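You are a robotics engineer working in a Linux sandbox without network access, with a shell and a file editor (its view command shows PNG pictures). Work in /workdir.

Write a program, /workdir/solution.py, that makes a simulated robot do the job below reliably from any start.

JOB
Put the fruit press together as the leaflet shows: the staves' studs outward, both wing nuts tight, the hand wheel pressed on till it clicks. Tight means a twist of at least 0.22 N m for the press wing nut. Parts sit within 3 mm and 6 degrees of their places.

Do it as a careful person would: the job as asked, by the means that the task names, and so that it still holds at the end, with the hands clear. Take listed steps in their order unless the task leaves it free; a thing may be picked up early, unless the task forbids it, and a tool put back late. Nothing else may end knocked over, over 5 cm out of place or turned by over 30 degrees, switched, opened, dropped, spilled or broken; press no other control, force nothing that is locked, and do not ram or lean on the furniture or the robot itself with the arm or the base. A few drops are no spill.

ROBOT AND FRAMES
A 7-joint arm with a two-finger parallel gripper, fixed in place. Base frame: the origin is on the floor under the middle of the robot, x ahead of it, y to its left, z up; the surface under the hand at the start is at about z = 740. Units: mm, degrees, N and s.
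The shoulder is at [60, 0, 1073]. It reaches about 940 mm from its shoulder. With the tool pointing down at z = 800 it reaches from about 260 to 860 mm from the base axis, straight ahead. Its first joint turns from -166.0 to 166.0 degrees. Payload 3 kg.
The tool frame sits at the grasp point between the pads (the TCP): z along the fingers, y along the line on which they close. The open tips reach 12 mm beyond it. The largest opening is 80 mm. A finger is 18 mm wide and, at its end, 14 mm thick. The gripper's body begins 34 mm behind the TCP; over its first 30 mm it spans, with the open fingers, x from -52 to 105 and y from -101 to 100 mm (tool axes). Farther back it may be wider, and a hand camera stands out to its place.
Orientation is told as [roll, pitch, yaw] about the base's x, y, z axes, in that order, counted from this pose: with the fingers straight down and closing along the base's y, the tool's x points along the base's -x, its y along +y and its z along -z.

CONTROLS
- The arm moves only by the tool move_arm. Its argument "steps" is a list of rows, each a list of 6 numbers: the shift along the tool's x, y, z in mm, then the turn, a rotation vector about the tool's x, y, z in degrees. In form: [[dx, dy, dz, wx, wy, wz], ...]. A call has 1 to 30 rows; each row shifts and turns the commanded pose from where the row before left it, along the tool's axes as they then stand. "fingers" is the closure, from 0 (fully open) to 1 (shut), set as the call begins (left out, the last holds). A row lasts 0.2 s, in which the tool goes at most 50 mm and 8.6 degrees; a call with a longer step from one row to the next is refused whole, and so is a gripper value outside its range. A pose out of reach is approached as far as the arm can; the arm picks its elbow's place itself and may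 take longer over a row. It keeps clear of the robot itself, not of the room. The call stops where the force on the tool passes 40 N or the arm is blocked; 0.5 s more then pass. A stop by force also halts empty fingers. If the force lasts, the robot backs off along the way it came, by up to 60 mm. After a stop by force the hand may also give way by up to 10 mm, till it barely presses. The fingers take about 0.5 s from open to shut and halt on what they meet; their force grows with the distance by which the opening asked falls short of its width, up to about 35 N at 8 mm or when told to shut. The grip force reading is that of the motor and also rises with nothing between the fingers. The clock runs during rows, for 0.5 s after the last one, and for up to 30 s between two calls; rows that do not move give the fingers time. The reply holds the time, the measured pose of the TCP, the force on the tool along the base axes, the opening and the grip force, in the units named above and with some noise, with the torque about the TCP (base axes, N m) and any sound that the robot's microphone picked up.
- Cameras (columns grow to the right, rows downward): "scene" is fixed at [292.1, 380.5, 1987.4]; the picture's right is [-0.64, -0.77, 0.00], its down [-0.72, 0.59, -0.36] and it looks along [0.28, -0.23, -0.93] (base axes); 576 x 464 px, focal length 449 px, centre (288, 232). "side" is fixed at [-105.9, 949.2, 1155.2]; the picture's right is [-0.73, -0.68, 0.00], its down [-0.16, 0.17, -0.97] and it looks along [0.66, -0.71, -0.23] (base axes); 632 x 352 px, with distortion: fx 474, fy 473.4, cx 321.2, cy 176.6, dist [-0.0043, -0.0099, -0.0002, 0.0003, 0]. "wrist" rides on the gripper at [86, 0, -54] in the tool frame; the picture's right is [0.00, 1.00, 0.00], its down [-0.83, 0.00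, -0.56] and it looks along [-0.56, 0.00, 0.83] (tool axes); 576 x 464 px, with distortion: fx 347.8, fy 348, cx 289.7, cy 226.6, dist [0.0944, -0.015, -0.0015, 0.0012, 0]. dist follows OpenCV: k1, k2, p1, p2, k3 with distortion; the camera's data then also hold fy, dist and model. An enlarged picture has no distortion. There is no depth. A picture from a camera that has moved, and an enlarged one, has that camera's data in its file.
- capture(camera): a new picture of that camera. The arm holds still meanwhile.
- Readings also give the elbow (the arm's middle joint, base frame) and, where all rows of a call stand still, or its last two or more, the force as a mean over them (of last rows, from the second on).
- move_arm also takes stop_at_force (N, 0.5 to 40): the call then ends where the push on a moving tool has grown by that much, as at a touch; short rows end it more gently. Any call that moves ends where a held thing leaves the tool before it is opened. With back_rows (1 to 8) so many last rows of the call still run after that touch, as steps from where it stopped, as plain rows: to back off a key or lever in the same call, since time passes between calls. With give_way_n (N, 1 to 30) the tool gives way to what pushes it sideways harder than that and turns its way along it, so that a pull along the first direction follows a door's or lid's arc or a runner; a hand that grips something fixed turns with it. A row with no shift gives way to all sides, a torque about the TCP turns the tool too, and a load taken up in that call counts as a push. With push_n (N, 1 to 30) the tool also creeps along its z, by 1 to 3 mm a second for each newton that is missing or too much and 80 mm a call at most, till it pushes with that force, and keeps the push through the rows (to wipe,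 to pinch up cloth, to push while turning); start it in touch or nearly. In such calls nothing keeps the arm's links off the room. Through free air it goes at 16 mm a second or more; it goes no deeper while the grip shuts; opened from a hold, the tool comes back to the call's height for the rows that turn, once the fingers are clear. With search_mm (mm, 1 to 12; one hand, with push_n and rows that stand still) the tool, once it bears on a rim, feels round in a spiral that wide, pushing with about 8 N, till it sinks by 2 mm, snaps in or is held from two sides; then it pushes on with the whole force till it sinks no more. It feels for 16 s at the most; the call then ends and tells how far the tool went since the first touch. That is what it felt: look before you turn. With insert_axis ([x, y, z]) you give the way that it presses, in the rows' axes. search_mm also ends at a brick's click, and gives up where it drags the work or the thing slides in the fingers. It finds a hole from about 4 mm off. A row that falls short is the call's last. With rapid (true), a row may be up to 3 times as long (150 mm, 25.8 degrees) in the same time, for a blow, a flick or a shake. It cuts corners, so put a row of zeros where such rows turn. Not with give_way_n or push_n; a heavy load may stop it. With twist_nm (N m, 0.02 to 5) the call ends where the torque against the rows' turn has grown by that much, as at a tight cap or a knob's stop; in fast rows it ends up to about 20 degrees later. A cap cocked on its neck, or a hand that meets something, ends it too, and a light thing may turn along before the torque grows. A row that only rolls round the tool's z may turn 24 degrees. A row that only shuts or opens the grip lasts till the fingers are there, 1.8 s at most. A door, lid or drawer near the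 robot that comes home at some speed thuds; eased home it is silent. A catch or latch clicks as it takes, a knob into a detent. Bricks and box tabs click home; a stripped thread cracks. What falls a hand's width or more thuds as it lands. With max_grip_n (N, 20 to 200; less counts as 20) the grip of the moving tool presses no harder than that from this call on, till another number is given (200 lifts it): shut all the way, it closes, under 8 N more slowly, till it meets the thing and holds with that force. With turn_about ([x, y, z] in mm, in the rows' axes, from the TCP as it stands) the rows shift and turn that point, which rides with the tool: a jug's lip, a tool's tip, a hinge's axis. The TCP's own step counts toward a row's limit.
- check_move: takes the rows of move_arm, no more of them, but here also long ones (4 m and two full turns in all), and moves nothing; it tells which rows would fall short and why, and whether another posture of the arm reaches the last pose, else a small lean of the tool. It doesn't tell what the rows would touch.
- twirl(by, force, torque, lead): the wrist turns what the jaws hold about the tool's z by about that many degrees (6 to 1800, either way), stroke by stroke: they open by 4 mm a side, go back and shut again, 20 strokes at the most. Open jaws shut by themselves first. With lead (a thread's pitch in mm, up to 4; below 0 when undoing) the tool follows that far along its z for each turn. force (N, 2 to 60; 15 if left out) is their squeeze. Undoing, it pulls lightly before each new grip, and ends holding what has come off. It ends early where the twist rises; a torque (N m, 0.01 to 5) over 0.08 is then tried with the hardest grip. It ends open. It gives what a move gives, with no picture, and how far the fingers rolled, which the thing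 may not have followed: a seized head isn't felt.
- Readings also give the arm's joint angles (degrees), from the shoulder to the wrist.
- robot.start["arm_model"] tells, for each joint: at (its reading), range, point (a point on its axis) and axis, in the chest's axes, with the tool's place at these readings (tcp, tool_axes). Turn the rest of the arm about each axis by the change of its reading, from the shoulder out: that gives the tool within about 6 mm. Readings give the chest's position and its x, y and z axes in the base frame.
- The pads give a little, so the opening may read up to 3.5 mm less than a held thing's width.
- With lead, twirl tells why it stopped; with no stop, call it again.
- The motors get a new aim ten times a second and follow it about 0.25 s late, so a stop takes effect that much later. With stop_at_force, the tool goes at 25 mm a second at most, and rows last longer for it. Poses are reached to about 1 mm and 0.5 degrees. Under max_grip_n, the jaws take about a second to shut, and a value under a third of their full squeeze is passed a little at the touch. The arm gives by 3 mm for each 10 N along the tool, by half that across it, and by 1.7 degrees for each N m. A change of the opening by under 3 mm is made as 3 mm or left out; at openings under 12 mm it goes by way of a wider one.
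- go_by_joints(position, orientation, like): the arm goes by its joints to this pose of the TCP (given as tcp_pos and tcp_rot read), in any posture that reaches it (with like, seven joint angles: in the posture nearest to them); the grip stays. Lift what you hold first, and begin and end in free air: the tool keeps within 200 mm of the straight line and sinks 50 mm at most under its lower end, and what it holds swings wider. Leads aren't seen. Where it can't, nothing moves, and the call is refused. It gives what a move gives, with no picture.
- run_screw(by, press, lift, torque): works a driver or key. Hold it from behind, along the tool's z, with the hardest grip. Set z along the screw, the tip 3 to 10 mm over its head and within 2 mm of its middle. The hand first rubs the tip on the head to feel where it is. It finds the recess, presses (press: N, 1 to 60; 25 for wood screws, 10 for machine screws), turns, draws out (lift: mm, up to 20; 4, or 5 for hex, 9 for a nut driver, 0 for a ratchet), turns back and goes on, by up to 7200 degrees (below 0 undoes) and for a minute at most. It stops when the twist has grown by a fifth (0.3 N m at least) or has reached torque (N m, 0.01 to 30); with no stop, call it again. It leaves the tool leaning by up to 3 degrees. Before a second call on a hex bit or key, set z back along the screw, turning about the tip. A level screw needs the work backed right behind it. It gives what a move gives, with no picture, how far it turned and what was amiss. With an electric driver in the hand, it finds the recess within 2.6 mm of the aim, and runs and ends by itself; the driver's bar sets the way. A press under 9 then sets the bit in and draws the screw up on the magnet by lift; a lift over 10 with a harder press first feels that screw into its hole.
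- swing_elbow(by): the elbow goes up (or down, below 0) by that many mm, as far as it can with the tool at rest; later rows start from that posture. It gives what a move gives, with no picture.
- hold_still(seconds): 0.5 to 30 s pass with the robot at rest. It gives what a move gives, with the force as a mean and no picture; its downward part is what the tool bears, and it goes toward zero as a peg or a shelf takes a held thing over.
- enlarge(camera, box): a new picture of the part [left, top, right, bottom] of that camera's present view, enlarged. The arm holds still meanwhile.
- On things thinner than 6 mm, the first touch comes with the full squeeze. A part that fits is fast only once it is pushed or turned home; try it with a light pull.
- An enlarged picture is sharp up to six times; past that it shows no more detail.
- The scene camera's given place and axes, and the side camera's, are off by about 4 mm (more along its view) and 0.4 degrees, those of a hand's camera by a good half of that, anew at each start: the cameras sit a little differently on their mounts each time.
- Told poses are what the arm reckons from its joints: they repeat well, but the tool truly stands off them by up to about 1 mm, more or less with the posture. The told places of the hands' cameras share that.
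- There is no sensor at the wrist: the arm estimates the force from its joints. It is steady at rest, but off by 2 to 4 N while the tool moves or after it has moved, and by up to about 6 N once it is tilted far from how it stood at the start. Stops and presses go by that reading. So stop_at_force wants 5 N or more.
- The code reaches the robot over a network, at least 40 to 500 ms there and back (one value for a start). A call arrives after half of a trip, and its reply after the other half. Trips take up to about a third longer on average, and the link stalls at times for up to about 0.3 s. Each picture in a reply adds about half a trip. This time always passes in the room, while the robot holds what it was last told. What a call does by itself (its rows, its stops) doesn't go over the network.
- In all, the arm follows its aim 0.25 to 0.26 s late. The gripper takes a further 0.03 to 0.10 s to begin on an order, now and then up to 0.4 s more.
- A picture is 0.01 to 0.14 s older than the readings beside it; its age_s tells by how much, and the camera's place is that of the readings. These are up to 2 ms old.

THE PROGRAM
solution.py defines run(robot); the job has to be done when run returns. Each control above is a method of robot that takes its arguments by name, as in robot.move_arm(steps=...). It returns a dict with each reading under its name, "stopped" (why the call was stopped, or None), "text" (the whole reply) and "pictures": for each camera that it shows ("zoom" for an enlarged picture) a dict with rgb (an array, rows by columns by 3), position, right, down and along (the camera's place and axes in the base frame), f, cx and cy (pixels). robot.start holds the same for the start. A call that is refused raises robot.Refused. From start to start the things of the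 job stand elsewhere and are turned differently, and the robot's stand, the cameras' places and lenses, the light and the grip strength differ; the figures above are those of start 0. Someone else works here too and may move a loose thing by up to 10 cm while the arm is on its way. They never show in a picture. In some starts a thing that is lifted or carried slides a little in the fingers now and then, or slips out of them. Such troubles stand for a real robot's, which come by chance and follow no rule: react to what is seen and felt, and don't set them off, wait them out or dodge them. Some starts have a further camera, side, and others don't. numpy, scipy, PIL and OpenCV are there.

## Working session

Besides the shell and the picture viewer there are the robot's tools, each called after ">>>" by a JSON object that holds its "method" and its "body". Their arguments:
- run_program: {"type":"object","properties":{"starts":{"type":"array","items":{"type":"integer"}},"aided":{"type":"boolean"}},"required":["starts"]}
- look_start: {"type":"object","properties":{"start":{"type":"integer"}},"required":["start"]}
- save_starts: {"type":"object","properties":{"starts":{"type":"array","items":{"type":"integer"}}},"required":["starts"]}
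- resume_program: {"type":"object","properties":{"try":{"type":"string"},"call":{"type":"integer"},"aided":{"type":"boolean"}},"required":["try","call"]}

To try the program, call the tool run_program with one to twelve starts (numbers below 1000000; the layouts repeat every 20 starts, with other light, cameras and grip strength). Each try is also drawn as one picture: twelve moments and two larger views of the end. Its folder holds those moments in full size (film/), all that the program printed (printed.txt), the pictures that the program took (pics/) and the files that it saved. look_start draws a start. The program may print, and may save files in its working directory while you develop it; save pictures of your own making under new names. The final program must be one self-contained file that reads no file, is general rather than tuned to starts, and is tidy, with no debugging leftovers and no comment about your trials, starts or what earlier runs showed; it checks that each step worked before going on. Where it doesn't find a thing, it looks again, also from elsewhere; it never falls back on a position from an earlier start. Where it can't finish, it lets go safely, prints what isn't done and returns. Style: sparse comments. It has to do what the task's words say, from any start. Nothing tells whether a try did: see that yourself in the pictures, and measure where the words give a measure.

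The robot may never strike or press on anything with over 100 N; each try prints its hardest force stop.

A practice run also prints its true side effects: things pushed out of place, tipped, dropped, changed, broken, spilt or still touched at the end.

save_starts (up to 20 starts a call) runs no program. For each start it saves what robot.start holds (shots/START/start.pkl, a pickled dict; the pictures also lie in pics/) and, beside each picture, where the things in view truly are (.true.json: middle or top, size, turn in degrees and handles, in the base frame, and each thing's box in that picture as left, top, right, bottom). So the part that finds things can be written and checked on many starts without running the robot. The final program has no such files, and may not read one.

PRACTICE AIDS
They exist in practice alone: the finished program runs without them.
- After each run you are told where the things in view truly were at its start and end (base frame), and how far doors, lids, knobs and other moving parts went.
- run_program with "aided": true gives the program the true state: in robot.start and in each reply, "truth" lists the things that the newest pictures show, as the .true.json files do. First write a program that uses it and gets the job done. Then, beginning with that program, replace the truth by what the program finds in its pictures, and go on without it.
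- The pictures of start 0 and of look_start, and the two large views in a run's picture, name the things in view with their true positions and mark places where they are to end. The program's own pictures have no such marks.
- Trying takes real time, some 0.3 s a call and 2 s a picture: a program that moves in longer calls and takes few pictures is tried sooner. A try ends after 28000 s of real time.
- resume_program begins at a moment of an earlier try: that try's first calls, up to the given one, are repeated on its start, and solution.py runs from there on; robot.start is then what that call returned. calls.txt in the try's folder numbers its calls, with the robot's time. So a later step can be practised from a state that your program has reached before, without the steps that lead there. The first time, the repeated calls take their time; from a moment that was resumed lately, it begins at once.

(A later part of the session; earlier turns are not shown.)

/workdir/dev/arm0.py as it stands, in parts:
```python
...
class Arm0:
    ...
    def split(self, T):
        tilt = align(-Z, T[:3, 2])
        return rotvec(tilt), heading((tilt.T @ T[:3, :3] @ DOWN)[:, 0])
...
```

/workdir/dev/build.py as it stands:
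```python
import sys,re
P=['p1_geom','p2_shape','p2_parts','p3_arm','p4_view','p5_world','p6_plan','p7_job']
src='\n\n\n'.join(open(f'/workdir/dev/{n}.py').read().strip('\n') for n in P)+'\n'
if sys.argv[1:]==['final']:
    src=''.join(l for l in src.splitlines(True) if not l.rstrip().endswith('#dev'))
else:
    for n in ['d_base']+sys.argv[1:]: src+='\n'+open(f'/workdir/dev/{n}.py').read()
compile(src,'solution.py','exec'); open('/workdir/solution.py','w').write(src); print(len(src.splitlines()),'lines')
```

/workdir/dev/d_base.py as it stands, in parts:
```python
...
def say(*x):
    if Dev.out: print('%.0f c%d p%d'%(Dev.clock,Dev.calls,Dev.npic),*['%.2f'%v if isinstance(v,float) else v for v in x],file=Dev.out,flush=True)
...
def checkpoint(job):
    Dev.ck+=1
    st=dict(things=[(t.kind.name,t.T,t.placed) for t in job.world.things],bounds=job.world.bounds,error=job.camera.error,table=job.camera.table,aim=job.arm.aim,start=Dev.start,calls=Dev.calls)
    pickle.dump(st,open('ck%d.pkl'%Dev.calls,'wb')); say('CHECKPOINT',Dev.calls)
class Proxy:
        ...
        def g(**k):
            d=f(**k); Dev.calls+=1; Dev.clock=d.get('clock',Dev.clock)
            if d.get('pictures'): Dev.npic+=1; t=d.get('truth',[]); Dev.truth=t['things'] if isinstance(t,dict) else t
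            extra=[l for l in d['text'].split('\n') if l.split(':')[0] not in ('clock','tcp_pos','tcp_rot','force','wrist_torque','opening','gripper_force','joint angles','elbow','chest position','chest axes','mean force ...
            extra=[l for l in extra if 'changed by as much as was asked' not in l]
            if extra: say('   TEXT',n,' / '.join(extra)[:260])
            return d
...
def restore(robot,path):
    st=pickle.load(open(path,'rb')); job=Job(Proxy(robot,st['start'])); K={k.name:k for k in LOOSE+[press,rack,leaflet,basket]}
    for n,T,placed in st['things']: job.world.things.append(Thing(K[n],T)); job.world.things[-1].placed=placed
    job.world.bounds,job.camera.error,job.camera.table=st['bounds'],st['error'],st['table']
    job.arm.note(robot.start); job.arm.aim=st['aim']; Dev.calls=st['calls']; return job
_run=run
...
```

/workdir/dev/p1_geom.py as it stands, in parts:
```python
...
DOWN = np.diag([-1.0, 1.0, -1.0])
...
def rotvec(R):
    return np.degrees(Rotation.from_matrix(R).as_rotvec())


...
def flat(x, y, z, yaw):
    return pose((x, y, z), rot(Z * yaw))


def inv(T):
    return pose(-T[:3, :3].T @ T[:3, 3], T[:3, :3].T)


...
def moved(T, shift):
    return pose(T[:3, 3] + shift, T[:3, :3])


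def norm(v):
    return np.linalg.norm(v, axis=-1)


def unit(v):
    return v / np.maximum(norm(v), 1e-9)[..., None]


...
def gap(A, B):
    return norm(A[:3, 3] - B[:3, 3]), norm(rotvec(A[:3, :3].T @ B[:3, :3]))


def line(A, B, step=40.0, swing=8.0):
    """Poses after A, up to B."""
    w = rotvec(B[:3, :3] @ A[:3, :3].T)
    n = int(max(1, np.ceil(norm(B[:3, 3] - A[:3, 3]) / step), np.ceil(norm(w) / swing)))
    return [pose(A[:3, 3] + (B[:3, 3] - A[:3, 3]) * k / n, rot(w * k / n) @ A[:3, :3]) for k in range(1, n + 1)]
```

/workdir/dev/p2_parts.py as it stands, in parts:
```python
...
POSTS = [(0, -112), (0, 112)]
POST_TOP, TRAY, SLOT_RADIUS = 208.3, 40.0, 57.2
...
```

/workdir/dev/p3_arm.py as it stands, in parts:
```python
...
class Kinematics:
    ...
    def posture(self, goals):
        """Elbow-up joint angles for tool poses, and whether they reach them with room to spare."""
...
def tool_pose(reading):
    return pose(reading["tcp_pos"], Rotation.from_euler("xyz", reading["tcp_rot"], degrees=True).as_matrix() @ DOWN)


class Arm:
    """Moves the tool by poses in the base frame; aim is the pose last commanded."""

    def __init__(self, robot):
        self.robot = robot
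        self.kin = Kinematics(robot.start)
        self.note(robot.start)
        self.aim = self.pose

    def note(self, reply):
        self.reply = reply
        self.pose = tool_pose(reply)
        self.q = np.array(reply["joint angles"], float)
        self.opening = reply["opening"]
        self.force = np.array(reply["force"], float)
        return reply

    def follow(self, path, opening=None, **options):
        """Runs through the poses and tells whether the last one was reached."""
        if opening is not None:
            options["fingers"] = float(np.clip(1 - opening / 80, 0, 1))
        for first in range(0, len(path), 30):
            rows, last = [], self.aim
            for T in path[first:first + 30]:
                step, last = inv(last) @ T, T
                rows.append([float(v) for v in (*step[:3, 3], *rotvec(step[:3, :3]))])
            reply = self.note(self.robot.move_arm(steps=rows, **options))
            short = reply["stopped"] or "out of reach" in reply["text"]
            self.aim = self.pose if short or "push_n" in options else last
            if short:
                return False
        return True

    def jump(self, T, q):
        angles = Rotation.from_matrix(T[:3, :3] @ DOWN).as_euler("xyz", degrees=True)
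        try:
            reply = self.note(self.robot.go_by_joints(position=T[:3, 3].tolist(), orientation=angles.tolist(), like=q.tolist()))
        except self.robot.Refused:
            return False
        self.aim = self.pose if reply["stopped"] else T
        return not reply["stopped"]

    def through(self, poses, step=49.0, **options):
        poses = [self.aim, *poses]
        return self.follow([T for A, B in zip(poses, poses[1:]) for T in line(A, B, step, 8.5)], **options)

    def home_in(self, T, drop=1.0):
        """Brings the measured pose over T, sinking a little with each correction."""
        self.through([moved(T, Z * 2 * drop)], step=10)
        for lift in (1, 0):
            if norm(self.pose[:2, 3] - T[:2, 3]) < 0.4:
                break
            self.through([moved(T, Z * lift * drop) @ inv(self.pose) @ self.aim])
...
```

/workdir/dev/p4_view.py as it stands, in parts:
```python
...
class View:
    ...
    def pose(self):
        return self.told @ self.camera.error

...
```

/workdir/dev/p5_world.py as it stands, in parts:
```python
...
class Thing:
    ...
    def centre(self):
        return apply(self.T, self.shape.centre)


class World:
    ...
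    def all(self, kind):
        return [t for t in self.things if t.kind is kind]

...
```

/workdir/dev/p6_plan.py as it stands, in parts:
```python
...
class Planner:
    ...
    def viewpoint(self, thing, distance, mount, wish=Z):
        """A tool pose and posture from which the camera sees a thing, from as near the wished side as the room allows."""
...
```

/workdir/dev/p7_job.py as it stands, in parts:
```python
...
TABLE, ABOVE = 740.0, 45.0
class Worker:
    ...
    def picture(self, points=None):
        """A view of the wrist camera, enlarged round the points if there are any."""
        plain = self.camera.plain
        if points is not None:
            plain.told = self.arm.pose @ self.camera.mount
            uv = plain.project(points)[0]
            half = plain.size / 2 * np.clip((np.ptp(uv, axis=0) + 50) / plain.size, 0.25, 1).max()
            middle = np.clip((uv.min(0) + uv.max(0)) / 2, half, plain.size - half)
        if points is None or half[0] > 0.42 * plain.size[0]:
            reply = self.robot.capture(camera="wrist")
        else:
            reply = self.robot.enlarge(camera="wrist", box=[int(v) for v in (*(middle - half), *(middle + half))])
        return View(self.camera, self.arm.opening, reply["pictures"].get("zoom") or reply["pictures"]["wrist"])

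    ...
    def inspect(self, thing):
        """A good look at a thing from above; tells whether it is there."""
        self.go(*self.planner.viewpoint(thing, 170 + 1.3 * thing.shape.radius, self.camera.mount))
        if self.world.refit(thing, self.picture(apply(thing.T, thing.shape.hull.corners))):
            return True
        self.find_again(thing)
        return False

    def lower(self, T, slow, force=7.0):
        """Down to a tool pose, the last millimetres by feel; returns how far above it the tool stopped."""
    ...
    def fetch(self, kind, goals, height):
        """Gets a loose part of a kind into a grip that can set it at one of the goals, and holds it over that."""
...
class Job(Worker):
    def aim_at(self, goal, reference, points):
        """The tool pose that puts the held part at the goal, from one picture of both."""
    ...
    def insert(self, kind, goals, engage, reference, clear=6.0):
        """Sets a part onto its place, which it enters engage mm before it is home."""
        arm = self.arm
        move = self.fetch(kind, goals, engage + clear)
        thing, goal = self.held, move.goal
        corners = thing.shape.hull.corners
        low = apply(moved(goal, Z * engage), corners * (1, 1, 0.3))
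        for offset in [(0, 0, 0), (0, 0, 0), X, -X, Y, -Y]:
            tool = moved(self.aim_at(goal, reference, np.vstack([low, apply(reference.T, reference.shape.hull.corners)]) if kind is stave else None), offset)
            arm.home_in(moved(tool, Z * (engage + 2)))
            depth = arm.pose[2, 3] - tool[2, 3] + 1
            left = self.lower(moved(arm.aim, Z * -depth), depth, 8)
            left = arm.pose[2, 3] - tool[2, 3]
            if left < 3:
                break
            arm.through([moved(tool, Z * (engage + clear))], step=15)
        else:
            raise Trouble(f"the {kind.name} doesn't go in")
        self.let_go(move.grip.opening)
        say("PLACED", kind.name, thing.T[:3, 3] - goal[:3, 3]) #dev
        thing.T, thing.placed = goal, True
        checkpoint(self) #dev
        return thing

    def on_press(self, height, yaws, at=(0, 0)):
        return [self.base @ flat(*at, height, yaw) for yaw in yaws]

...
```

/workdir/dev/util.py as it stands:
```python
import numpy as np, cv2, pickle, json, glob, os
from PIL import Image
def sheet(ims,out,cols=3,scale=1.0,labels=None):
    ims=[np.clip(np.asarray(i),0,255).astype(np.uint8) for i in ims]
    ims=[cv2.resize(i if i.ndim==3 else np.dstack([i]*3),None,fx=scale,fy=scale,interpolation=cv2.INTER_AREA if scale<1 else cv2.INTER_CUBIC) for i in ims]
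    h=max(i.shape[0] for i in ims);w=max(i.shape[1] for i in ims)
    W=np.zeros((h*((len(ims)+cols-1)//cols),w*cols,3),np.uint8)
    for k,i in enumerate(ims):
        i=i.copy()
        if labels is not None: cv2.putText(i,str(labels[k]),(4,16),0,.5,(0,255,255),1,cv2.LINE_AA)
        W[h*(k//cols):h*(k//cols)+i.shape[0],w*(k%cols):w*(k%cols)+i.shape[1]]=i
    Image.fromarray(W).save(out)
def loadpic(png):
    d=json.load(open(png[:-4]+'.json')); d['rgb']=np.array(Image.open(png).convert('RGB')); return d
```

```bash
cd /workdir; cut -c1-230 runs/011_start0/log.txt
```

```text
64 c24 p1 refit sleeve 0.24 [-0.1 -0.8 -0. ] 0.10
64 c24 p1 LOST sleeve [715.5 335.1 808.3]
70 c30 p4 refit sleeve 0.29 [ 0.1 -1.  -0. ] 0.12
70 c30 p4    truth sleeve err [ 0.4 -1.8 -1.9] tilt 0.6/0 yaw -99.7
70 c30 p4 MOVE sleeve [715.4 433.2 808.1] cost 4.8 w 22 G [  0.   0. 128.] [ 0.  0. -1.] z [ 0. -0. -1.] -> [689.7 -12.7 790.2] [0. 0. 1.]
74 c33 p5 refit sleeve 0.66 [-1.5  1.8  0.8] 0.38
74 c33 p5    truth sleeve err [-0.9 -0.2 -0.4] tilt 0.3/0 yaw -99.7
78 c35 p5 lower [0.5 0.4 0.5] [-1.3  1.  -1.4] False
80 c36 p5 gripped 21.40 22 34.80 [-2.2  1.  -1.2]
87 c40 p6 in hand sleeve 0.71 [-0.1 -0.6  0.9] [ 0.2  0.4 -0. ]
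87 c40 p6    truth sleeve err [-1.5  0.3 -1. ] tilt 0.3/0 yaw -99.9
87 c40 p6 target press 0.67 [-0.8  0.4  0.1] [-0.  0.  0.]
104 c44 p6 lower [0.6 0.8 1.5] [-0.6  3.1  2.5] False
107 c46 p6 PLACED sleeve [-0.4  1.1 -0. ]
107 c46 p6 CHECKPOINT 46
112 c49 p7 refit sleeve 0.55 [-0.   0.6  0.3] 0.06
112 c49 p7    truth sleeve err [ 0.3 -0.7 -2.4] tilt 0.2/0 yaw -90.0
112 c49 p7 MOVE sleeve [715.3 334.3 807.6] cost 4.4 w 22 G [  2.1  -1.2 130.4] [ 0.3 -0.2 -0.9] z [ 0.3 -0.2 -0.9] -> [689.7 211.3 790.2] [0. 0. 1.]
115 c52 p8 refit sleeve 0.33 [-1.   0.5  0.7] 0.23
115 c52 p8    truth sleeve err [-0.5 -0.3 -0.9] tilt 0.3/0 yaw -90.0
119 c54 p8 lower [-0.8 -0.2 -0.6] [-1.9  1.6 -2.4] False
121 c55 p8 gripped 20.60 22 34.60 [-2.   1.4 -2.2]
127 c59 p9 in hand sleeve 0.53 [-0.9 -0.1  0.5] [0.8 0.4 0.4]
127 c59 p9    truth sleeve err [-0.8 -0.5 -1.8] tilt 0.7/0 yaw -90.1
127 c59 p9 target press 0.68 [-0.3 -0.3  0.2] [-0.   0.   0.1]
129 c61 p9 home [-0.1  0.4  0.7] [-0.9  0.2 -1. ]
130 c62 p9 home [-0.1  0.1  0.2] [-1.   0.3 -0.8]
145 c65 p9 lower [-0.8  0.6  3.8] [0.1 6.7 0.6] False
148 c67 p10 in hand sleeve 0.61 [-0.2 -0.1  0.4] [ 1.  -1.   0.4]
148 c67 p10    truth sleeve err [-0.2 -0.1 -2. ] tilt 1.5/1 yaw -82.2
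148 c67 p10 target press 0.69 [-0.2 -0.3  0.2] [-0.  0.  0.]
151 c69 p10 home [ 0.3 -0.5  0.8] [-1.2 -2.6  2.2]
152 c70 p10 home [-0.4  0.1  0.5] [-1.6 -2.5  2.8]
153 c71 p10 lower [ -1.4  -1.9 159.9] [-3.6  1.5 -0.1] True
154 c73 p11 in hand sleeve 0.49 [-0.2 -0.1  0. ] [-0.5  0.  -0.2]
154 c73 p11    truth sleeve err [-0.9 -0.2 -1.9] tilt 0.5/1 yaw -82.2
154 c73 p11 target press 0.69 [-0.5 -0.3  0.2] [-0.  0.  0.]
157 c75 p11 home [0.1 0.3 0.5] [-0.7  0.   0.2]
169 c77 p11 lower [-0.1  1.1 28. ] [-2.8  0.8 -2.3] True
172 c79 p12 in hand sleeve 0.63 [-0.5 -0.1  0.5] [-0.3 -0.2 -0.1]
172 c79 p12    truth sleeve err [-0.6  0.1 -3.2] tilt 0.3/0 yaw -82.9
172 c79 p12 target press 0.67 [-0.2 -0.2  0.2] [-0.  0.  0.]
174 c81 p12 home [-0.2  1.   0.8] [0.3 1.4 0.2]
176 c82 p12 home [ 0.3 -0.5  0.5] [0.6 0.9 0.6]
177 c83 p12 lower [  0.6   0.6 157.3] [-3.2 -0.2 -1.6] True
179 c85 p13 in hand sleeve 0.61 [-0.3 -0.1  0.3] [-0.2  0.  -0. ]
179 c85 p13    truth sleeve err [-0.7  0.  -3.7] tilt 0.5/0 yaw -83.0
179 c85 p13 target press 0.68 [-0.2 -0.3  0.2] [-0.  0.  0.]
181 c87 p13 home [0.9 0.1 0.5] [-0.2  0.   0.3]
182 c88 p13 home [ 0.1 -0.3 -0.2] [-0.1 -0.3  0.1]
198 c91 p13 lower [0.7 1.  0.5] [-7.8 -0.8 -0.3] False
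201 c93 p13 PLACED sleeve [ 0.4  1.1 -0.4]
201 c93 p13 CHECKPOINT 93
204 c95 p14 refit yoke 0.66 [-0.1 -0.6 -0.1] 0.02
204 c95 p14    truth yoke err [ 0.1 -0.8  0.4] tilt 0.1/0 yaw -0.4
204 c95 p14 MOVE yoke [812.1 382.2 789.4] cost 2.5 w 9 G [-0.  -2.4 96.9] [-0.  -0.3 -0.9] z [ 0.3 -0.  -0.9] -> [689.8  99.3 888.2] [0. 0. 1.]
208 c98 p15 refit yoke 0.15 [-4.8 -2.9 -0.1] 1.88
208 c98 p15 LOST yoke [812.1 382.2 789.4]
215 c104 p18 refit yoke 0.68 [-0.  -0.1 -0.1] 0.02
215 c104 p18    truth yoke err [ 0.8 -1.   0.4] tilt 0.1/0 yaw -0.3
215 c104 p18 MOVE yoke [813.8 481.  789.4] cost 5.3 w 9 G [ 0.   1.9 97.1] [-0.  -0.8 -0.6] z [ 0.8 -0.  -0.6] -> [689.8  99.3 888.2] [0. 0. 1.]
219 c107 p19 refit yoke 0.71 [ 0.3  0.4 -0.2] 0.02
219 c107 p19    truth yoke err [ 1.  -0.8  0.4] tilt 0.1/0 yaw -0.3
224 c109 p19 lower [ 3.1  0.2 -0.1] [-1.2  2.4 -2.3] False
225 c110 p19 gripped 8.90 9 34.90 [-1.   2.3 -2.2]
233 c114 p20 in hand yoke 0.58 [ 0.4  0.  -0.3] [0.1 0.2 0. ]
233 c114 p20    truth yoke err [ 0.6 -1.2  0.9] tilt 0.2/0 yaw -0.4
233 c114 p20 target press 0.67 [0.6 0.4 0.1] [-0. -0. -0.]
236 c116 p20 home [-0.3 -0.7  1.8] [0.9 1.3 1.2]
237 c117 p20 home [ 0.   0.3 -0.1] [0.9 1.7 1.1]
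240 c118 p20 lower [1.3 1.8 4.4] [-2.5  0.8  0.2] False
244 c120 p20 PLACED yoke [1.1 0.6 2.5]
244 c120 p20 CHECKPOINT 120
247 c122 p21 refit hand wheel 0.47 [-0.2  0.5 -0.2] 0.03
247 c122 p21    truth hand wheel err [ 0.3 -1.3  0.1] tilt 0.1/0 yaw -179.5
247 c122 p21 MOVE hand wheel [ 805.3 -338.3  755.1] cost 1.8 w 24.60 G [-0.  -2.4 23.4] [-0.  -0.3 -0.9] z [ 0.2 -0.3 -0.9] -> [689.9  99.4 968.7] [0. 0. 1.]
251 c125 p22 refit hand wheel 0.48 [-0.5 -0.2 -0.1] 0.02
251 c125 p22    truth hand wheel err [ 0.1 -1.6  0.1] tilt 0.1/0 yaw -179.5
256 c127 p22 lower [0.5 0.6 4. ] [-1.8 -0.7 -1. ] False
257 c128 p22    truth hand wheel err [ 0.1 -1.6  0.1] tilt 0.1/0 yaw -179.5
257 c128 p22 MOVE hand wheel [ 805.1 -338.6  755.1] cost 1.5 w 24.60 G [ 0.  -2.4 23.4] [ 0.  -0.3 -0.9] z [ 0.2 -0.3 -0.9] -> [689.9  99.4 968.7] [0. 0. 1.]
259 c131 p23 refit hand wheel 0.50 [-0.3  0.2 -0.2] 0.20
259 c131 p23    truth hand wheel err [ 0.1 -1.6  0.1] tilt 0.1/0 yaw -179.6
263 c133 p23 lower [0.2 1.9 4.6] [-3.6  0.4 -1.6] False
264 c134 p23    truth hand wheel err [ 0.1 -1.6  0.1] tilt 0.1/0 yaw -179.6
264 c134 p23 MOVE hand wheel [ 805.1 -338.6  755.1] cost 1.5 w 24.60 G [-0.  -2.4 23.4] [-0.  -0.3 -0.9] z [ 0.2 -0.3 -0.9] -> [689.9  99.4 968.7] [0. 0. 1.]
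267 c137 p24 refit hand wheel 0.42 [-0.5  0.1 -0.1] 0.08
267 c137 p24    truth hand wheel err [-0.1 -1.7  0.1] tilt 0.1/0 yaw -179.5
271 c139 p24 lower [0.1 1.6 4.3] [-3.   1.3  0.4] False
272 c140 p24    truth hand wheel err [-0.1 -1.7  0.1] tilt 0.1/0 yaw -179.5
272 c140 p24 MOVE hand wheel [ 804.9 -338.7  755.1] cost 1.5 w 24.60 G [ 0.  -2.4 23.4] [ 0.  -0.3 -0.9] z [ 0.2 -0.3 -0.9] -> [689.9  99.4 968.7] [0. 0. 1.]
275 c143 p25 refit hand wheel 0.44 [-0.2  0.1 -0.1] 0.13
275 c143 p25    truth hand wheel err [-0.1 -1.7  0.1] tilt 0.1/0 yaw -179.7
279 c145 p25 lower [-0.3  1.3  4.3] [-3.1 -0.3 -0.8] False
281 c146 p25    truth hand wheel err [-0.1 -1.7  0.1] tilt 0.1/0 yaw -179.7
281 c146 p25 MOVE hand wheel [ 804.9 -338.7  755.1] cost 1.5 w 24.60 G [ 0.  -2.4 23.4] [ 0.  -0.3 -0.9] z [ 0.2 -0.3 -0.9] -> [689.9  99.4 968.7] [0. 0. 1.]
283 c149 p26 refit hand wheel 0.44 [-0.2  0.2 -0.1] 0.22
283 c149 p26    truth hand wheel err [-0.1 -1.7  0.1] tilt 0.1/0 yaw -179.6
287 c151 p26 lower [-0.2  1.4  3.4] [-1.6  1.2 -0.4] False
289 c152 p26    truth hand wheel err [-0.1 -1.7  0.1] tilt 0.1/0 yaw -179.6
289 c152 p26 MOVE hand wheel [ 804.9 -338.7  755.1] cost 1.5 w 24.60 G [ 0.  -2.4 23.4] [ 0.  -0.3 -0.9] z [ 0.2 -0.3 -0.9] -> [689.9  99.4 968.7] [0. 0. 1.]
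291 c155 p27 refit hand wheel 0.40 [-0.   0.1 -0.1] 0.24
291 c155 p27    truth hand wheel err [-0.1 -1.7  0.1] tilt 0.2/0 yaw -179.5
295 c157 p27 lower [-0.6  1.8  3.4] [-3.3 -1.2 -0.2] False
296 c158 p27    truth hand wheel err [-0.1 -1.7  0.1] tilt 0.2/0 yaw -179.5
296 c158 p27 MOVE hand wheel [ 804.9 -338.7  755.1] cost 1.5 w 24.60 G [ 0.  -2.4 23.4] [ 0.  -0.3 -0.9] z [ 0.2 -0.3 -0.9] -> [689.9  99.4 968.7] [0. 0. 1.]
299 c161 p28 refit hand wheel 0.49 [-0.   0.4 -0.2] 0.04
299 c161 p28    truth hand wheel err [-0.  -1.7  0.2] tilt 0.2/0 yaw -179.4
303 c163 p28 lower [-0.6  1.   3.4] [-4.2  1.7 -0.9] False
304 c164 p28    truth hand wheel err [-0.  -1.7  0.2] tilt 0.2/0 yaw -179.4
304 c164 p28 MOVE hand wheel [ 805.  -338.7  755.2] cost 1.5 w 24.60 G [-0.  -2.4 23.4] [-0.  -0.3 -0.9] z [ 0.2 -0.3 -0.9] -> [689.9  99.4 968.7] [0. 0. 1.]
306 c167 p29 refit hand wheel 0.45 [-0.1  0.2 -0.2] 0.04
306 c167 p29    truth hand wheel err [ 0.  -1.6  0.2] tilt 0.2/0 yaw -179.6
311 c169 p29 lower [-1.   1.6  3.4] [-4.   2.2  0.1] False
312 c170 p29    truth hand wheel err [ 0.  -1.6  0.2] tilt 0.2/0 yaw -179.6
312 c170 p29 MOVE hand wheel [ 805.  -338.6  755.2] cost 1.5 w 24.60 G [ 0.  -2.4 23.4] [ 0.  -0.3 -0.9] z [ 0.2 -0.3 -0.9] -> [689.9  99.4 968.7] [0. 0. 1.]
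314 c173 p30 refit hand wheel 0.39 [-0.2  0.2 -0.1] 0.07
314 c173 p30    truth hand wheel err [ 0.1 -1.6  0.2] tilt 0.3/0 yaw -179.7
318 c175 p30 lower [-1.4  1.9  2.5] [-1.5  1.1 -2.2] False
320 c176 p30    truth hand wheel err [ 0.1 -1.6  0.2] tilt 0.3/0 yaw -179.7
320 c176 p30 MOVE hand wheel [ 805.1 -338.6  755.2] cost 1.5 w 24.60 G [-0.  -2.4 23.4] [-0.  -0.3 -0.9] z [ 0.2 -0.3 -0.9] -> [689.9  99.4 968.7] [0. 0. 1.]
322 c179 p31 refit hand wheel 0.43 [-0.2  0.1 -0.2] 0.11
322 c179 p31    truth hand wheel err [ 0.1 -1.7  0.3] tilt 0.3/0 yaw -179.7
326 c181 p31 lower [-1.1  2.2  3. ] [-1.6  0.  -1.2] False
327 c182 p31    truth hand wheel err [ 0.1 -1.7  0.3] tilt 0.3/0 yaw -179.7
327 c182 p31 MOVE hand wheel [ 805.1 -338.7  755.3] cost 1.5 w 24.60 G [-0.  -2.4 23.4] [-0.  -0.3 -0.9] z [ 0.2 -0.3 -0.9] -> [689.9  99.4 968.7] [0. 0. 1.]
330 c185 p32 refit hand wheel 0.48 [-0.1  0.2 -0.2] 0.27
330 c185 p32    truth hand wheel err [ 0.1 -1.7  0.3] tilt 0.4/0 yaw -179.7
334 c187 p32 lower [-1.8  1.5  2.9] [-1.2  2.   0. ] False
335 c188 p32    truth hand wheel err [ 0.1 -1.7  0.3] tilt 0.4/0 yaw -179.7
335 c188 p32 MOVE hand wheel [ 805.1 -338.7  755.3] cost 1.5 w 24.60 G [-0.  -2.4 23.4] [-0.  -0.3 -0.9] z [ 0.2 -0.3 -0.9] -> [689.9  99.4 968.7] [0. 0. 1.]
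338 c191 p33 refit hand wheel 0.49 [-0.2  0.2 -0.3] 0.15
338 c191 p33    truth hand wheel err [ 0.1 -1.7  0.3] tilt 0.4/0 yaw -179.8
342 c193 p33 lower [-2.2  1.9  2.7] [-1.4  0.8 -0.7] False
343 c194 p33    truth hand wheel err [ 0.1 -1.7  0.3] tilt 0.4/0 yaw -179.8
343 c194 p33 MOVE hand wheel [ 805.1 -338.7  755.3] cost 1.5 w 24.60 G [ 0.  -2.4 23.4] [ 0.  -0.3 -0.9] z [ 0.2 -0.3 -0.9] -> [689.9  99.4 968.7] [0. 0. 1.]
345 c197 p34 refit hand wheel 0.45 [-0.2  0.2 -0.2] 0.40
345 c197 p34    truth hand wheel err [ 0.1 -1.7  0.4] tilt 0.5/0 yaw -179.7
350 c199 p34 lower [-2.2  2.2  2.1] [-2.4 -0.4 -2. ] False
351 c200 p34 gripped 24.50 24.60 35.00 [-2.5 -0.3 -1.6]
359 c204 p35 in hand hand wheel 0.49 [-1.1 -0.3  2. ] [ 0.7 -1.1 -0.1]
359 c204 p35    truth hand wheel err [-0.  -0.6 -1.7] tilt 1.4/1 yaw -179.9
359 c204 p35 target yoke 0.62 [-0.9  0.4  0.3] [0.  0.  0.1]
361 c206 p35 home [-0.5 -0.1  0.5] [-1.3  3.4  0.7]
362 c207 p35 home [ 0.6 -0.4  0.3] [-0.6  2.9  1. ]
364 c208 p35 lower [-0.3  3.6  3.4] [-4.8  0.7  3.9] False
368 c210 p35 PLACED hand wheel [-0.1  0.9  1.8]
368 c210 p35 CHECKPOINT 210
368 c210 p35 END 801.23
```

```bash
cd /workdir; sed -n '1p;20,24p;118,122p;$p' runs/011_start0/calls.txt; python3 - <<'E'
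p='/workdir/dev/p3_arm.py'; s=open(p).read()
old=s[s.index('class Arm:'):]
new='''class Arm:
    """Moves the tool by poses in the base frame, always from where it is measured to be."""

    def __init__(self, robot):
        self.robot = robot
        self.kin = Kinematics(robot.start)
        self.note(robot.start)

    def note(self, reply):
        self.reply, self.pose, self.opening = reply, tool_pose(reply), reply["opening"]
        self.q, self.force = np.array(reply["joint angles"], float), np.array(reply["force"], float)
        return not reply["stopped"] and "out of reach" not in reply["text"]

    def follow(self, path, opening=None, **options):
        """Runs through the poses, a row each, and tells whether the last one was reached."""
        if opening is not None:
            options["fingers"] = float(np.clip(1 - opening / 80, 0, 1))
        steps = [inv(A) @ B for A, B in zip([self.pose, *path], path)]
        rows = [[float(v) for v in (*step[:3, 3], *rotvec(step[:3, :3]))] for step in steps]
        return all(self.note(self.robot.move_arm(steps=rows[i:i + 30], **options)) for i in range(0, len(rows), 30))

    def through(self, poses, step=49.0, **options):
        return self.follow([T for A, B in zip([self.pose, *poses], poses) for T in line(A, B, step, 8.5)], **options)

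    def shift(self, by, step=49.0, **options):
        return self.through([moved(self.pose, by)], step, **options)

    def home_in(self, T):
        """Brings the tool exactly over T, sinking a little with each correction."""
        for lift in (2, 1, 0):
            self.through([moved(T, Z * lift)], step=12)
            say("home", self.pose[:3, 3] - T[:3, 3] - Z * lift, gap(self.pose, T)[1]) #dev
            if norm(self.pose[:2, 3] - T[:2, 3]) < 0.45:
                break

    def jump(self, T, q):
        angles = Rotation.from_matrix(T[:3, :3] @ DOWN).as_euler("xyz", degrees=True)
        try:
            return self.note(self.robot.go_by_joints(position=T[:3, 3].tolist(), orientation=angles.tolist(), like=q.tolist()))
        except self.robot.Refused:
            return False

    def grip(self, opening, **options):
        self.follow([self.pose] * 2, opening, **options)
'''
s=s.replace(old,new); open(p,'w').write(s)
for f in ('p6_plan','p7_job'):
    p=f'/workdir/dev/{f}.py'; s=open(p).read()
    s=s.replace('arm.aim','arm.pose')
    s=s.replace('''            depth = arm.pose[2, 3] - tool[2, 3] + 1
            left = self.lower(moved(arm.pose, Z * -depth), depth, 8)
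            left = arm.pose[2, 3] - tool[2, 3]
''','''            left = self.lower(moved(tool, Z * -1), engage + 10, 8) - 1
''').replace("moved(tool, Z * (engage + 2))","moved(tool, Z * (engage + 1.5))")
    s=s.replace("self.planner.viewpoint(thing, 170 + 1.3 * thing.shape.radius, self.camera.mount)","self.planner.viewpoint(thing, 170 + 1.3 * thing.shape.radius, self.camera.mount, side)")
    s=s.replace('''tells whether it is there."""
''','''tells whether it is there."""
        tall = thing.centre[2] > TABLE + 45
        side = Z + 0.7 * tall * unit((self.arm.kin.shoulder - thing.centre) * (1, 1, 0))
''')
    open(p,'w').write(s)
p='/workdir/dev/d_base.py'; s=open(p).read()
s=s.replace("aim=job.arm.aim,","").replace("job.arm.aim=st['aim']; ","")
open(p,'w').write(s)
E
cat > dev/d_b.py <<'E'
def main(robot):
    job=restore(robot,'/workdir/runs/011_start0/ck120.pkl'); arm=job.arm; robot=job.robot
    base=job.world.all(press)[0]
    for t in job.world.things:
        if t.placed: t.T=moved(t.T,Z*2.3)
    goals=job.on_press(POST_TOP,range(0,360,15),POSTS[0])
    q,ok=arm.kin.posture([g@flat(0,0,25.5,0)@pose(R=DOWN) for g in goals])
    move=job.fetch(nut,goals,8)
    say('q',arm.q)
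    thing=job.held
    tool=job.aim_at(move.goal,base,None)
    arm.home_in(moved(tool,Z*2)); checkpoint(job)
    job.lower(moved(tool,Z*-6),10,5)
    def P(n): say(n,arm.pose[:3,3]-tool[:3,3],'F',arm.force,'T %.3f'%arm.reply['wrist_torque'][2],arm.opening,'q7',arm.q[6])
    P('touch')
    for k in range(12):
        room=112-arm.q[6]
        if room<90 : break
        arm.note(robot.move_arm(steps=[[0,0,0,0,0,22.5]]*4,push_n=5,twist_nm=0.3)); P('turn')
    job.picture()
    arm.shift(Z*3,step=1); P('pull')
    job.picture()
E
python3 dev/build.py d_b
```

```text
1 2.4 s go_by_joints
20 55.7 s capture
21 59.5 s move_arm
22 59.7 s capture
23 63.5 s move_arm
24 63.7 s enlarge
118 240.4 s move_arm
119 242.3 s move_arm
120 243.9 s move_arm
121 247.0 s move_arm
122 247.3 s enlarge
210 367.8 s move_arm
1446 lines
```

>>> {"method": "resume_program", "body": {"try": "011_start0", "call": 120, "aided": true}}

```text
start 0: the program ran to its end; ended at 481 s after 178 calls; force stops 0; side effects: none; picture: runs/012_start0/film.png
truly, at the start (base frame, mm): stave ring middle [495.0, -81.0, 751.0], turned 162.0 degrees; basket stave middle [549.0, 504.0, 750.0], turned 173.0 degrees; basket stave middle [685.0, 609.0, 746.0], turned -154.0 degrees; basket stave middle [585.0, 426.0, 770.0], turned 102.0 degrees; basket stave middle [527.0, 342.0, 749.0], turned -59.0 degrees; basket stave middle [679.0, 274.0, 798.0], turned 30.0 degrees; basket stave middle [824.0, 187.0, 750.0], turned -58.0 degrees; basket stave middle [504.0, 122.0, 746.0], turned 173.0 degrees; basket stave middle [428.0, 316.0, 746.0], turned -25.0 degrees; basket hoop middle [774.0, -138.0, 749.0], turned 165.0 degrees; press yoke middle [812.0, 383.0, 789.0], turned -91.0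 degrees; post sleeve middle [715.0, 435.0, 810.0], turned -90.0 degrees; post sleeve middle [715.0, 335.0, 810.0], turned -90.0 degrees; press wing nut middle [572.0, -377.0, 749.0], turned 149.0 degrees; press wing nut middle [537.0, -300.0, 749.0], turned 32.0 degrees; hand wheel middle [805.0, -337.0, 755.0], turned 32.0 degrees
truly, at the end (base frame, mm): stave ring middle [495.0, -81.0, 751.0], turned 162.0 degrees; basket stave middle [549.0, 504.0, 750.0], turned 173.0 degrees; basket stave middle [685.0, 609.0, 746.0], turned -154.0 degrees; basket stave middle [585.0, 426.0, 770.0], turned 102.0 degrees; basket stave middle [527.0, 342.0, 749.0], turned -59.0 degrees; basket stave middle [679.0, 274.0, 798.0], turned 30.0 degrees; basket stave middle [824.0, 187.0, 750.0], turned -58.0 degrees; basket stave middle [504.0, 122.0, 746.0], turned 173.0 degrees; basket stave middle [428.0, 316.0, 746.0], turned -25.0 degrees; basket hoop middle [774.0, -138.0, 749.0], turned 165.0 degrees; press yoke middle [690.0, 101.0, 940.0], turned -90.0 degrees; post sleeve middle [690.0, -11.0, 855.0], turned -111.0 degrees; post sleeve middle [689.0, 213.0, 855.0], turned -127.0 degrees; press wing nut middle [581.0, -337.0, 749.0], turned 156.0 degrees; press wing nut middle [538.0, -223.0, 749.0], turned 63.0 degrees; hand wheel middle [805.0, -337.0, 755.0], turned 32.0 degrees
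EXC t):
  File "solution.py", line 1420, in run
    try: main(robot)
         ~~~~^^^^^^^
  File "solution.py", line 1432, in main
    move=job.fetch(nut,goals,8)
  File "solution.py", line 1327, in fetch
    raise Trouble(f"no {kind.name} could be taken")
<run_path>.Trouble: no wing nut could be taken
```

```bash
cd /workdir; cut -c1-230 runs/012_start0/log.txt | head -90; ls runs/012_start0/pics | tail -30
```

```text
250 c123 p1 refit wing nut 0.86 [ 0.5 -0.5  0.2] 0.39
250 c123 p1    truth wing nut err [-0.5 -1.4  0.1] tilt 89.7/90 yaw -179.5
250 c123 p1 MOVE wing nut [ 536.5 -301.4  749.1] cost 4.1 w 43 G [ 0.   7.7 16.7] [ 0.  -0.9  0.4] z [ 0.2 -0.4 -0.9] -> [ 525.7 -230.1  749. ] [ 0.5 -0.8  0. ]
254 c126 p2 refit wing nut 0.71 [0.3 0.6 0. ] 0.50
254 c126 p2    truth wing nut err [-0.4 -0.9 -0. ] tilt 90.3/90 yaw -179.7
259 c128 p2 lower [-0.8 -1.1  0.8] [-3.3  0.1  0.1] False
261 c129 p2 gripped 42.70 43 34.90 [-3.3  0.1  0. ]
265 c132 p3 in hand wing nut 0.71 [-0.8 -0.7 -0. ] [-0.1  0.2  1.3]
265 c132 p3    truth wing nut err [-0.1 -1.6  0.4] tilt 89.3/89 yaw 179.6
268 c134 p3 lower [0.2 0.2 1.2] [-3.4  1.8  0. ] True
271 c136 p3 MOVE wing nut [ 532.6 -240.4  749.1] cost 3.6 w 43 G [ 0.   6.9 15.1] [ 0.  -1.   0.3] z [ 0.1 -0.2 -1. ] -> [ 525.7 -230.1  749. ] [ 0.5 -0.8  0. ]
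274 c139 p4 refit wing nut 0.49 [ 1.2  0.9 -0.2] 1.06
274 c139 p4    truth wing nut err [-0.2 -0.5 -0. ] tilt 90.3/90 yaw -180.0
278 c141 p4 lower [-0.3 -0.4  0.3] [-3.3  0.9 -1.1] False
280 c142 p4 gripped 11.00 43 34.60 [-2.2  0.5 -0.3]
282 c144 p4    truth wing nut err [-0.2 -0.5 -0. ] tilt 90.3/90 yaw -180.0
282 c144 p4 MOVE wing nut [ 533.8 -239.5  749. ] cost 3.5 w 43 G [ 0.   9.4 18.1] [ 0.  -1.   0.3] z [ 0.1 -0.2 -1. ] -> [ 525.8 -230.1  749.1] [ 0.5 -0.8 -0. ]
285 c147 p5 refit wing nut 0.04 [0.3 0.8 0. ] 0.33
285 c147 p5 LOST wing nut [ 533.8 -239.5  749. ]
292 c153 p8 refit wing nut 0.80 [-0.2 -0.2  0.1] 2.37
292 c153 p8    truth wing nut err [-0.6 -1.6 -0. ] tilt 90.7/90 yaw -180.0
292 c153 p8 MOVE wing nut [ 571.4 -378.6  749. ] cost 5.1 w 43 G [ 0.   9.4 14.9] [ 0.  -1.  -0.3] z [-0.1 -0.2 -1. ] -> [ 573.7 -348.3  749.2] [ 0.5  0.9 -0. ]
296 c156 p9 refit wing nut 0.72 [-0.3  0.4  0. ] 0.77
296 c156 p9    truth wing nut err [-0.7 -1.4  0. ] tilt 90.0/90 yaw 179.9
300 c158 p9 lower [-0.3  0.2  0.6] [-3.5  0.5  0.1] False
301 c159 p9 gripped 42.70 43 34.80 [-3.7  0.5 -0.6]
304 c161 p9    TEXT move_arm stopped in row 1: the held thing left the tool; the commanded pose is now the measured one
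304 c161 p9 go 2 1 False 5.88 [-4.1  0.1  4.3 -0.2 -5.   1.   3.2] stopped in row 1: the held thing left the tool; the commanded pose is now the measured one
305 c162 p9 LOST wing nut [ 580.2 -338.6  760. ]
312 c168 p12 refit wing nut 0.66 [ 0.2  0.1 -0.2] 1.39
312 c168 p12    truth wing nut err [-0.4 -1.9  0. ] tilt 89.8/90 yaw 179.6
312 c168 p12 MOVE wing nut [ 590.6 -325.9  749. ] cost 5.0 w 43 G [ 0.   9.4 14.9] [ 0.  -1.  -0.3] z [-0.1 -0.2 -1. ] -> [ 574.8 -348.9  749. ] [0.4 0.9 0. ]
316 c171 p13 refit wing nut 0.50 [ 0.2  0.1 -0.2] 2.64
316 c171 p13    truth wing nut err [-0.5 -2.   0. ] tilt 89.9/90 yaw 179.0
320 c173 p13 lower [-0.4  0.4 -0.1] [-0.7  0.6 -1. ] False
321 c174 p13 gripped 42.00 43 35.00 [-0.8  0.6 -0.9]
324 c177 p14 in hand wing nut 0.47 [-0.6 -0.6  0.7] [ 1.4 -0.  -0.9]
324 c177 p14    truth wing nut err [-1.  -1.3 -0. ] tilt 90.3/90 yaw -179.4
327 c179 p14 lower [-0.2 -0.2  1.2] [-2.1 -0.3  0.8] False
329 c181 p14 MOVE wing nut [ 579.9 -337.9  749. ] cost 4.6 w 43 G [ 0.   6.9 14.9] [ 0.  -1.  -0.3] z [-0.1 -0.2 -1. ] -> [ 574.8 -348.9  749. ] [0.4 0.9 0. ]
332 c184 p15 refit wing nut 0.50 [-0.1 -0.5 -0.2] 3.43
332 c184 p15    truth wing nut err [-0.3 -1.5  0.2] tilt 89.0/90 yaw 177.3
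336 c186 p15 lower [-0.   0.6 -0.6] [-2.6  0.5 -1.3] False
338 c187 p15 gripped 42.00 43 35.00 [-2.3  1.5 -1.4]
340 c190 p16 in hand wing nut 0.21 [ 0.5 -0.   0.4] [ 0.1 -0.5 -0.1]
340 c190 p16    truth wing nut err [-2.  -1.3  0.7] tilt 89.9/91 yaw 177.9
343 c192 p16 lower [-0.2  0.8  2.4] [-1.7  1.2 -2. ] True
346 c194 p16 MOVE wing nut [ 579.8 -336.8  749. ] cost 4.4 w 43 G [ 0.   6.9 14.9] [ 0.  -1.  -0.3] z [-0.1 -0.2 -1. ] -> [ 574.8 -348.9  749. ] [ 0.4  0.9 -0. ]
349 c197 p17 refit wing nut 0.50 [ 1.5 -1.2 -0.2] 2.58
349 c197 p17    truth wing nut err [ 0.3 -1.3  0.1] tilt 89.2/90 yaw 176.7
353 c199 p17 lower [ 0.4  0.  -0.4] [-2.1  1.6 -0.1] False
354 c200 p17 gripped 42.00 43 35.00 [-2.   1.6 -0.2]
357 c203 p18 in hand wing nut 0.30 [ 0.4 -0.2  0.3] [ 0.4 -0.2 -0.4]
357 c203 p18    truth wing nut err [-1.8 -1.5  0.7] tilt 90.0/91 yaw 179.0
360 c205 p18 lower [-0.4 -0.5  2. ] [-1.4  0.9 -0.3] True
362 c207 p18 MOVE wing nut [ 579.7 -338.2  749. ] cost 4.4 w 43 G [ 0.   6.9 14.9] [ 0.  -1.  -0.3] z [-0.1 -0.2 -1. ] -> [ 574.7 -348.8  749. ] [ 0.4  0.9 -0. ]
365 c210 p19 refit wing nut 0.51 [ 1.3 -0.6 -0.2] 2.97
365 c210 p19    truth wing nut err [-0.1 -2.   0.2] tilt 89.0/90 yaw 176.4
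369 c212 p19 lower [-0.3 -0.7  0.1] [-1.4  0.4 -0.3] False
371 c213 p19 gripped 42.00 43 34.60 [-1.4  0.3 -0.3]
374 c216 p20 in hand wing nut 0.44 [ 0.2 -0.6  0.8] [ 1.2 -0.3 -1. ]
374 c216 p20    truth wing nut err [-1.4 -1.   0.3] tilt 89.6/90 yaw 179.7
377 c218 p20 lower [ 0.2 -0.2  1.2] [-2.3  1.1 -0.2] True
380 c220 p20 MOVE wing nut [ 580.3 -337.8  749. ] cost 4.4 w 43 G [ 0.   6.9 14.9] [ 0.  -1.  -0.3] z [-0.1 -0.2 -1. ] -> [ 574.8 -348.9  749. ] [ 0.4  0.9 -0. ]
382 c223 p21 refit wing nut 0.50 [ 0.3 -0.6 -0.2] 3.15
382 c223 p21    truth wing nut err [-0.4 -1.6  0.2] tilt 89.0/90 yaw 176.5
386 c225 p21 lower [-0.   0.4 -0.1] [-2.   0.1 -2.4] False
388 c226 p21 gripped 42.00 43 35.20 [-2.   0.2 -2.3]
390 c229 p22 in hand wing nut 0.22 [ 0.6 -0.   0.5] [ 0.1 -0.4 -0.1]
390 c229 p22    truth wing nut err [-1.6 -1.4  1.3] tilt 89.9/91 yaw 177.7
393 c231 p22 lower [ 0.2 -0.6  2.3] [-2.4  0.3  0.2] True
396 c233 p22 MOVE wing nut [ 580.3 -338.3  749. ] cost 4.5 w 43 G [ 0.   6.9 14.9] [ 0.  -1.  -0.3] z [-0.1 -0.2 -1. ] -> [ 574.8 -348.9  749. ] [0.4 0.9 0. ]
399 c236 p23 refit wing nut 0.51 [ 1.4 -1.3 -0.3] 2.66
399 c236 p23    truth wing nut err [-0.4 -1.9  0.2] tilt 89.2/90 yaw 176.8
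403 c238 p23 lower [-0.1  0.2  0.1] [-2.3  0.4  0. ] False
405 c239 p23 gripped 42.00 43 34.40 [-2.4  0.6  0.2]
407 c242 p24 in hand wing nut 0.22 [ 0.6 -0.1  0.3] [ 0.2 -0.2 -0.2]
407 c242 p24    truth wing nut err [-1.5 -0.9  1.4] tilt 90.1/91 yaw 177.6
410 c244 p24 lower [0.4 0.5 2.3] [-1.2  0.1  2.5] False
412 c246 p24 MOVE wing nut [ 580.5 -337.1  749.1] cost 4.4 w 43 G [ 0.   6.9 14.9] [ 0.  -1.  -0.3] z [-0.1 -0.2 -1. ] -> [ 574.8 -348.9  749. ] [0.4 0.9 0. ]
415 c249 p25 refit wing nut 0.51 [ 1.5 -1.4 -0.3] 2.69
415 c249 p25    truth wing nut err [-0.1 -1.8  0.2] tilt 88.9/90 yaw 176.4
420 c251 p25 lower [-0.1  1.   0.2] [-2.3  1.4 -1.3] False
421 c252 p25 gripped 42.00 43 34.40 [-2.6  0.1 -1.1]
424 c255 p26 in hand wing nut 0.19 [0.4 0.  0.2] [ 0.1 -0.3 -0.1]
424 c255 p26    truth wing nut err [-2.5 -0.6  0.5] tilt 90.4/92 yaw 177.5
427 c257 p26 lower [-0.3  0.5  2. ] [-2.9  0.8 -0.9] True
430 c259 p26 MOVE wing nut [ 579.8 -337.1  749.1] cost 4.4 w 43 G [ 0.   6.9 14.9] [ 0.  -1.  -0.3] z [-0.1 -0.2 -1. ] -> [ 574.7 -348.8  749. ] [0.4 0.9 0. ]
432 c262 p27 refit wing nut 0.49 [ 1.5 -1.5 -0.3] 2.20
432 c262 p27    truth wing nut err [-0.9 -1.9  0.3] tilt 88.4/90 yaw 176.1
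238_zoom.json
238_zoom.png
245_zoom.json
245_zoom.png
251_zoom.json
251_zoom.png
259_zoom.json
259_zoom.png
265_zoom.json
265_zoom.png
273_zoom.json
273_zoom.png
279_zoom.json
279_zoom.png
286_zoom.json
286_zoom.png
293_zoom.json
293_zoom.png
300_zoom.json
300_zoom.png
307_zoom.json
307_zoom.png
314_zoom.json
314_zoom.png
320_zoom.json
320_zoom.png
328_zoom.json
328_zoom.png
334_zoom.json
334_zoom.png
```

```bash
cd /workdir; ls runs/012_start0/pics/*.png | head -24 | xargs -n1 basename | tr '\n' ' '; cat > dev/pp.py <<'E'
import sys; sys.path.insert(0,'/workdir/dev')
from util import *
run=sys.argv[1]; fs=sorted(f for f in glob.glob(f'/workdir/runs/{run}/pics/*.png') if not os.path.basename(f).startswith('000'))
fs.sort(key=lambda f:int(os.path.basename(f).split('_')[0]))
idx=[int(a) for a in sys.argv[2].split(',')]; sc=float(sys.argv[3]) if len(sys.argv)>3 else 0.7
sheet([np.array(Image.open(fs[i-1 if i>0 else i]).convert('RGB')) for i in idx],'/tmp/a.png',min(len(idx),int(sys.argv[4]) if len(sys.argv)>4 else 3),sc,[f'p{i}' for i in idx])
E
python3 dev/pp.py 012_start0 1,2,3,4,5,16
```

```text
151_zoom.png 154_zoom.png 161_zoom.png 169_zoom.png 177_zoom.png 180_wrist.png 182_wrist.png 184_zoom.png 187_zoom.png 196_wrist.png 198_wrist.png 200_zoom.png 203_zoom.png 210_zoom.png 217_zoom.png 224_zoom.png 231_zoom.png 238_zoom.png 245_zoom.png 251_zoom.png 259_zoom.png 265_zoom.png 273_zoom.png 279_zoom.png 
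```

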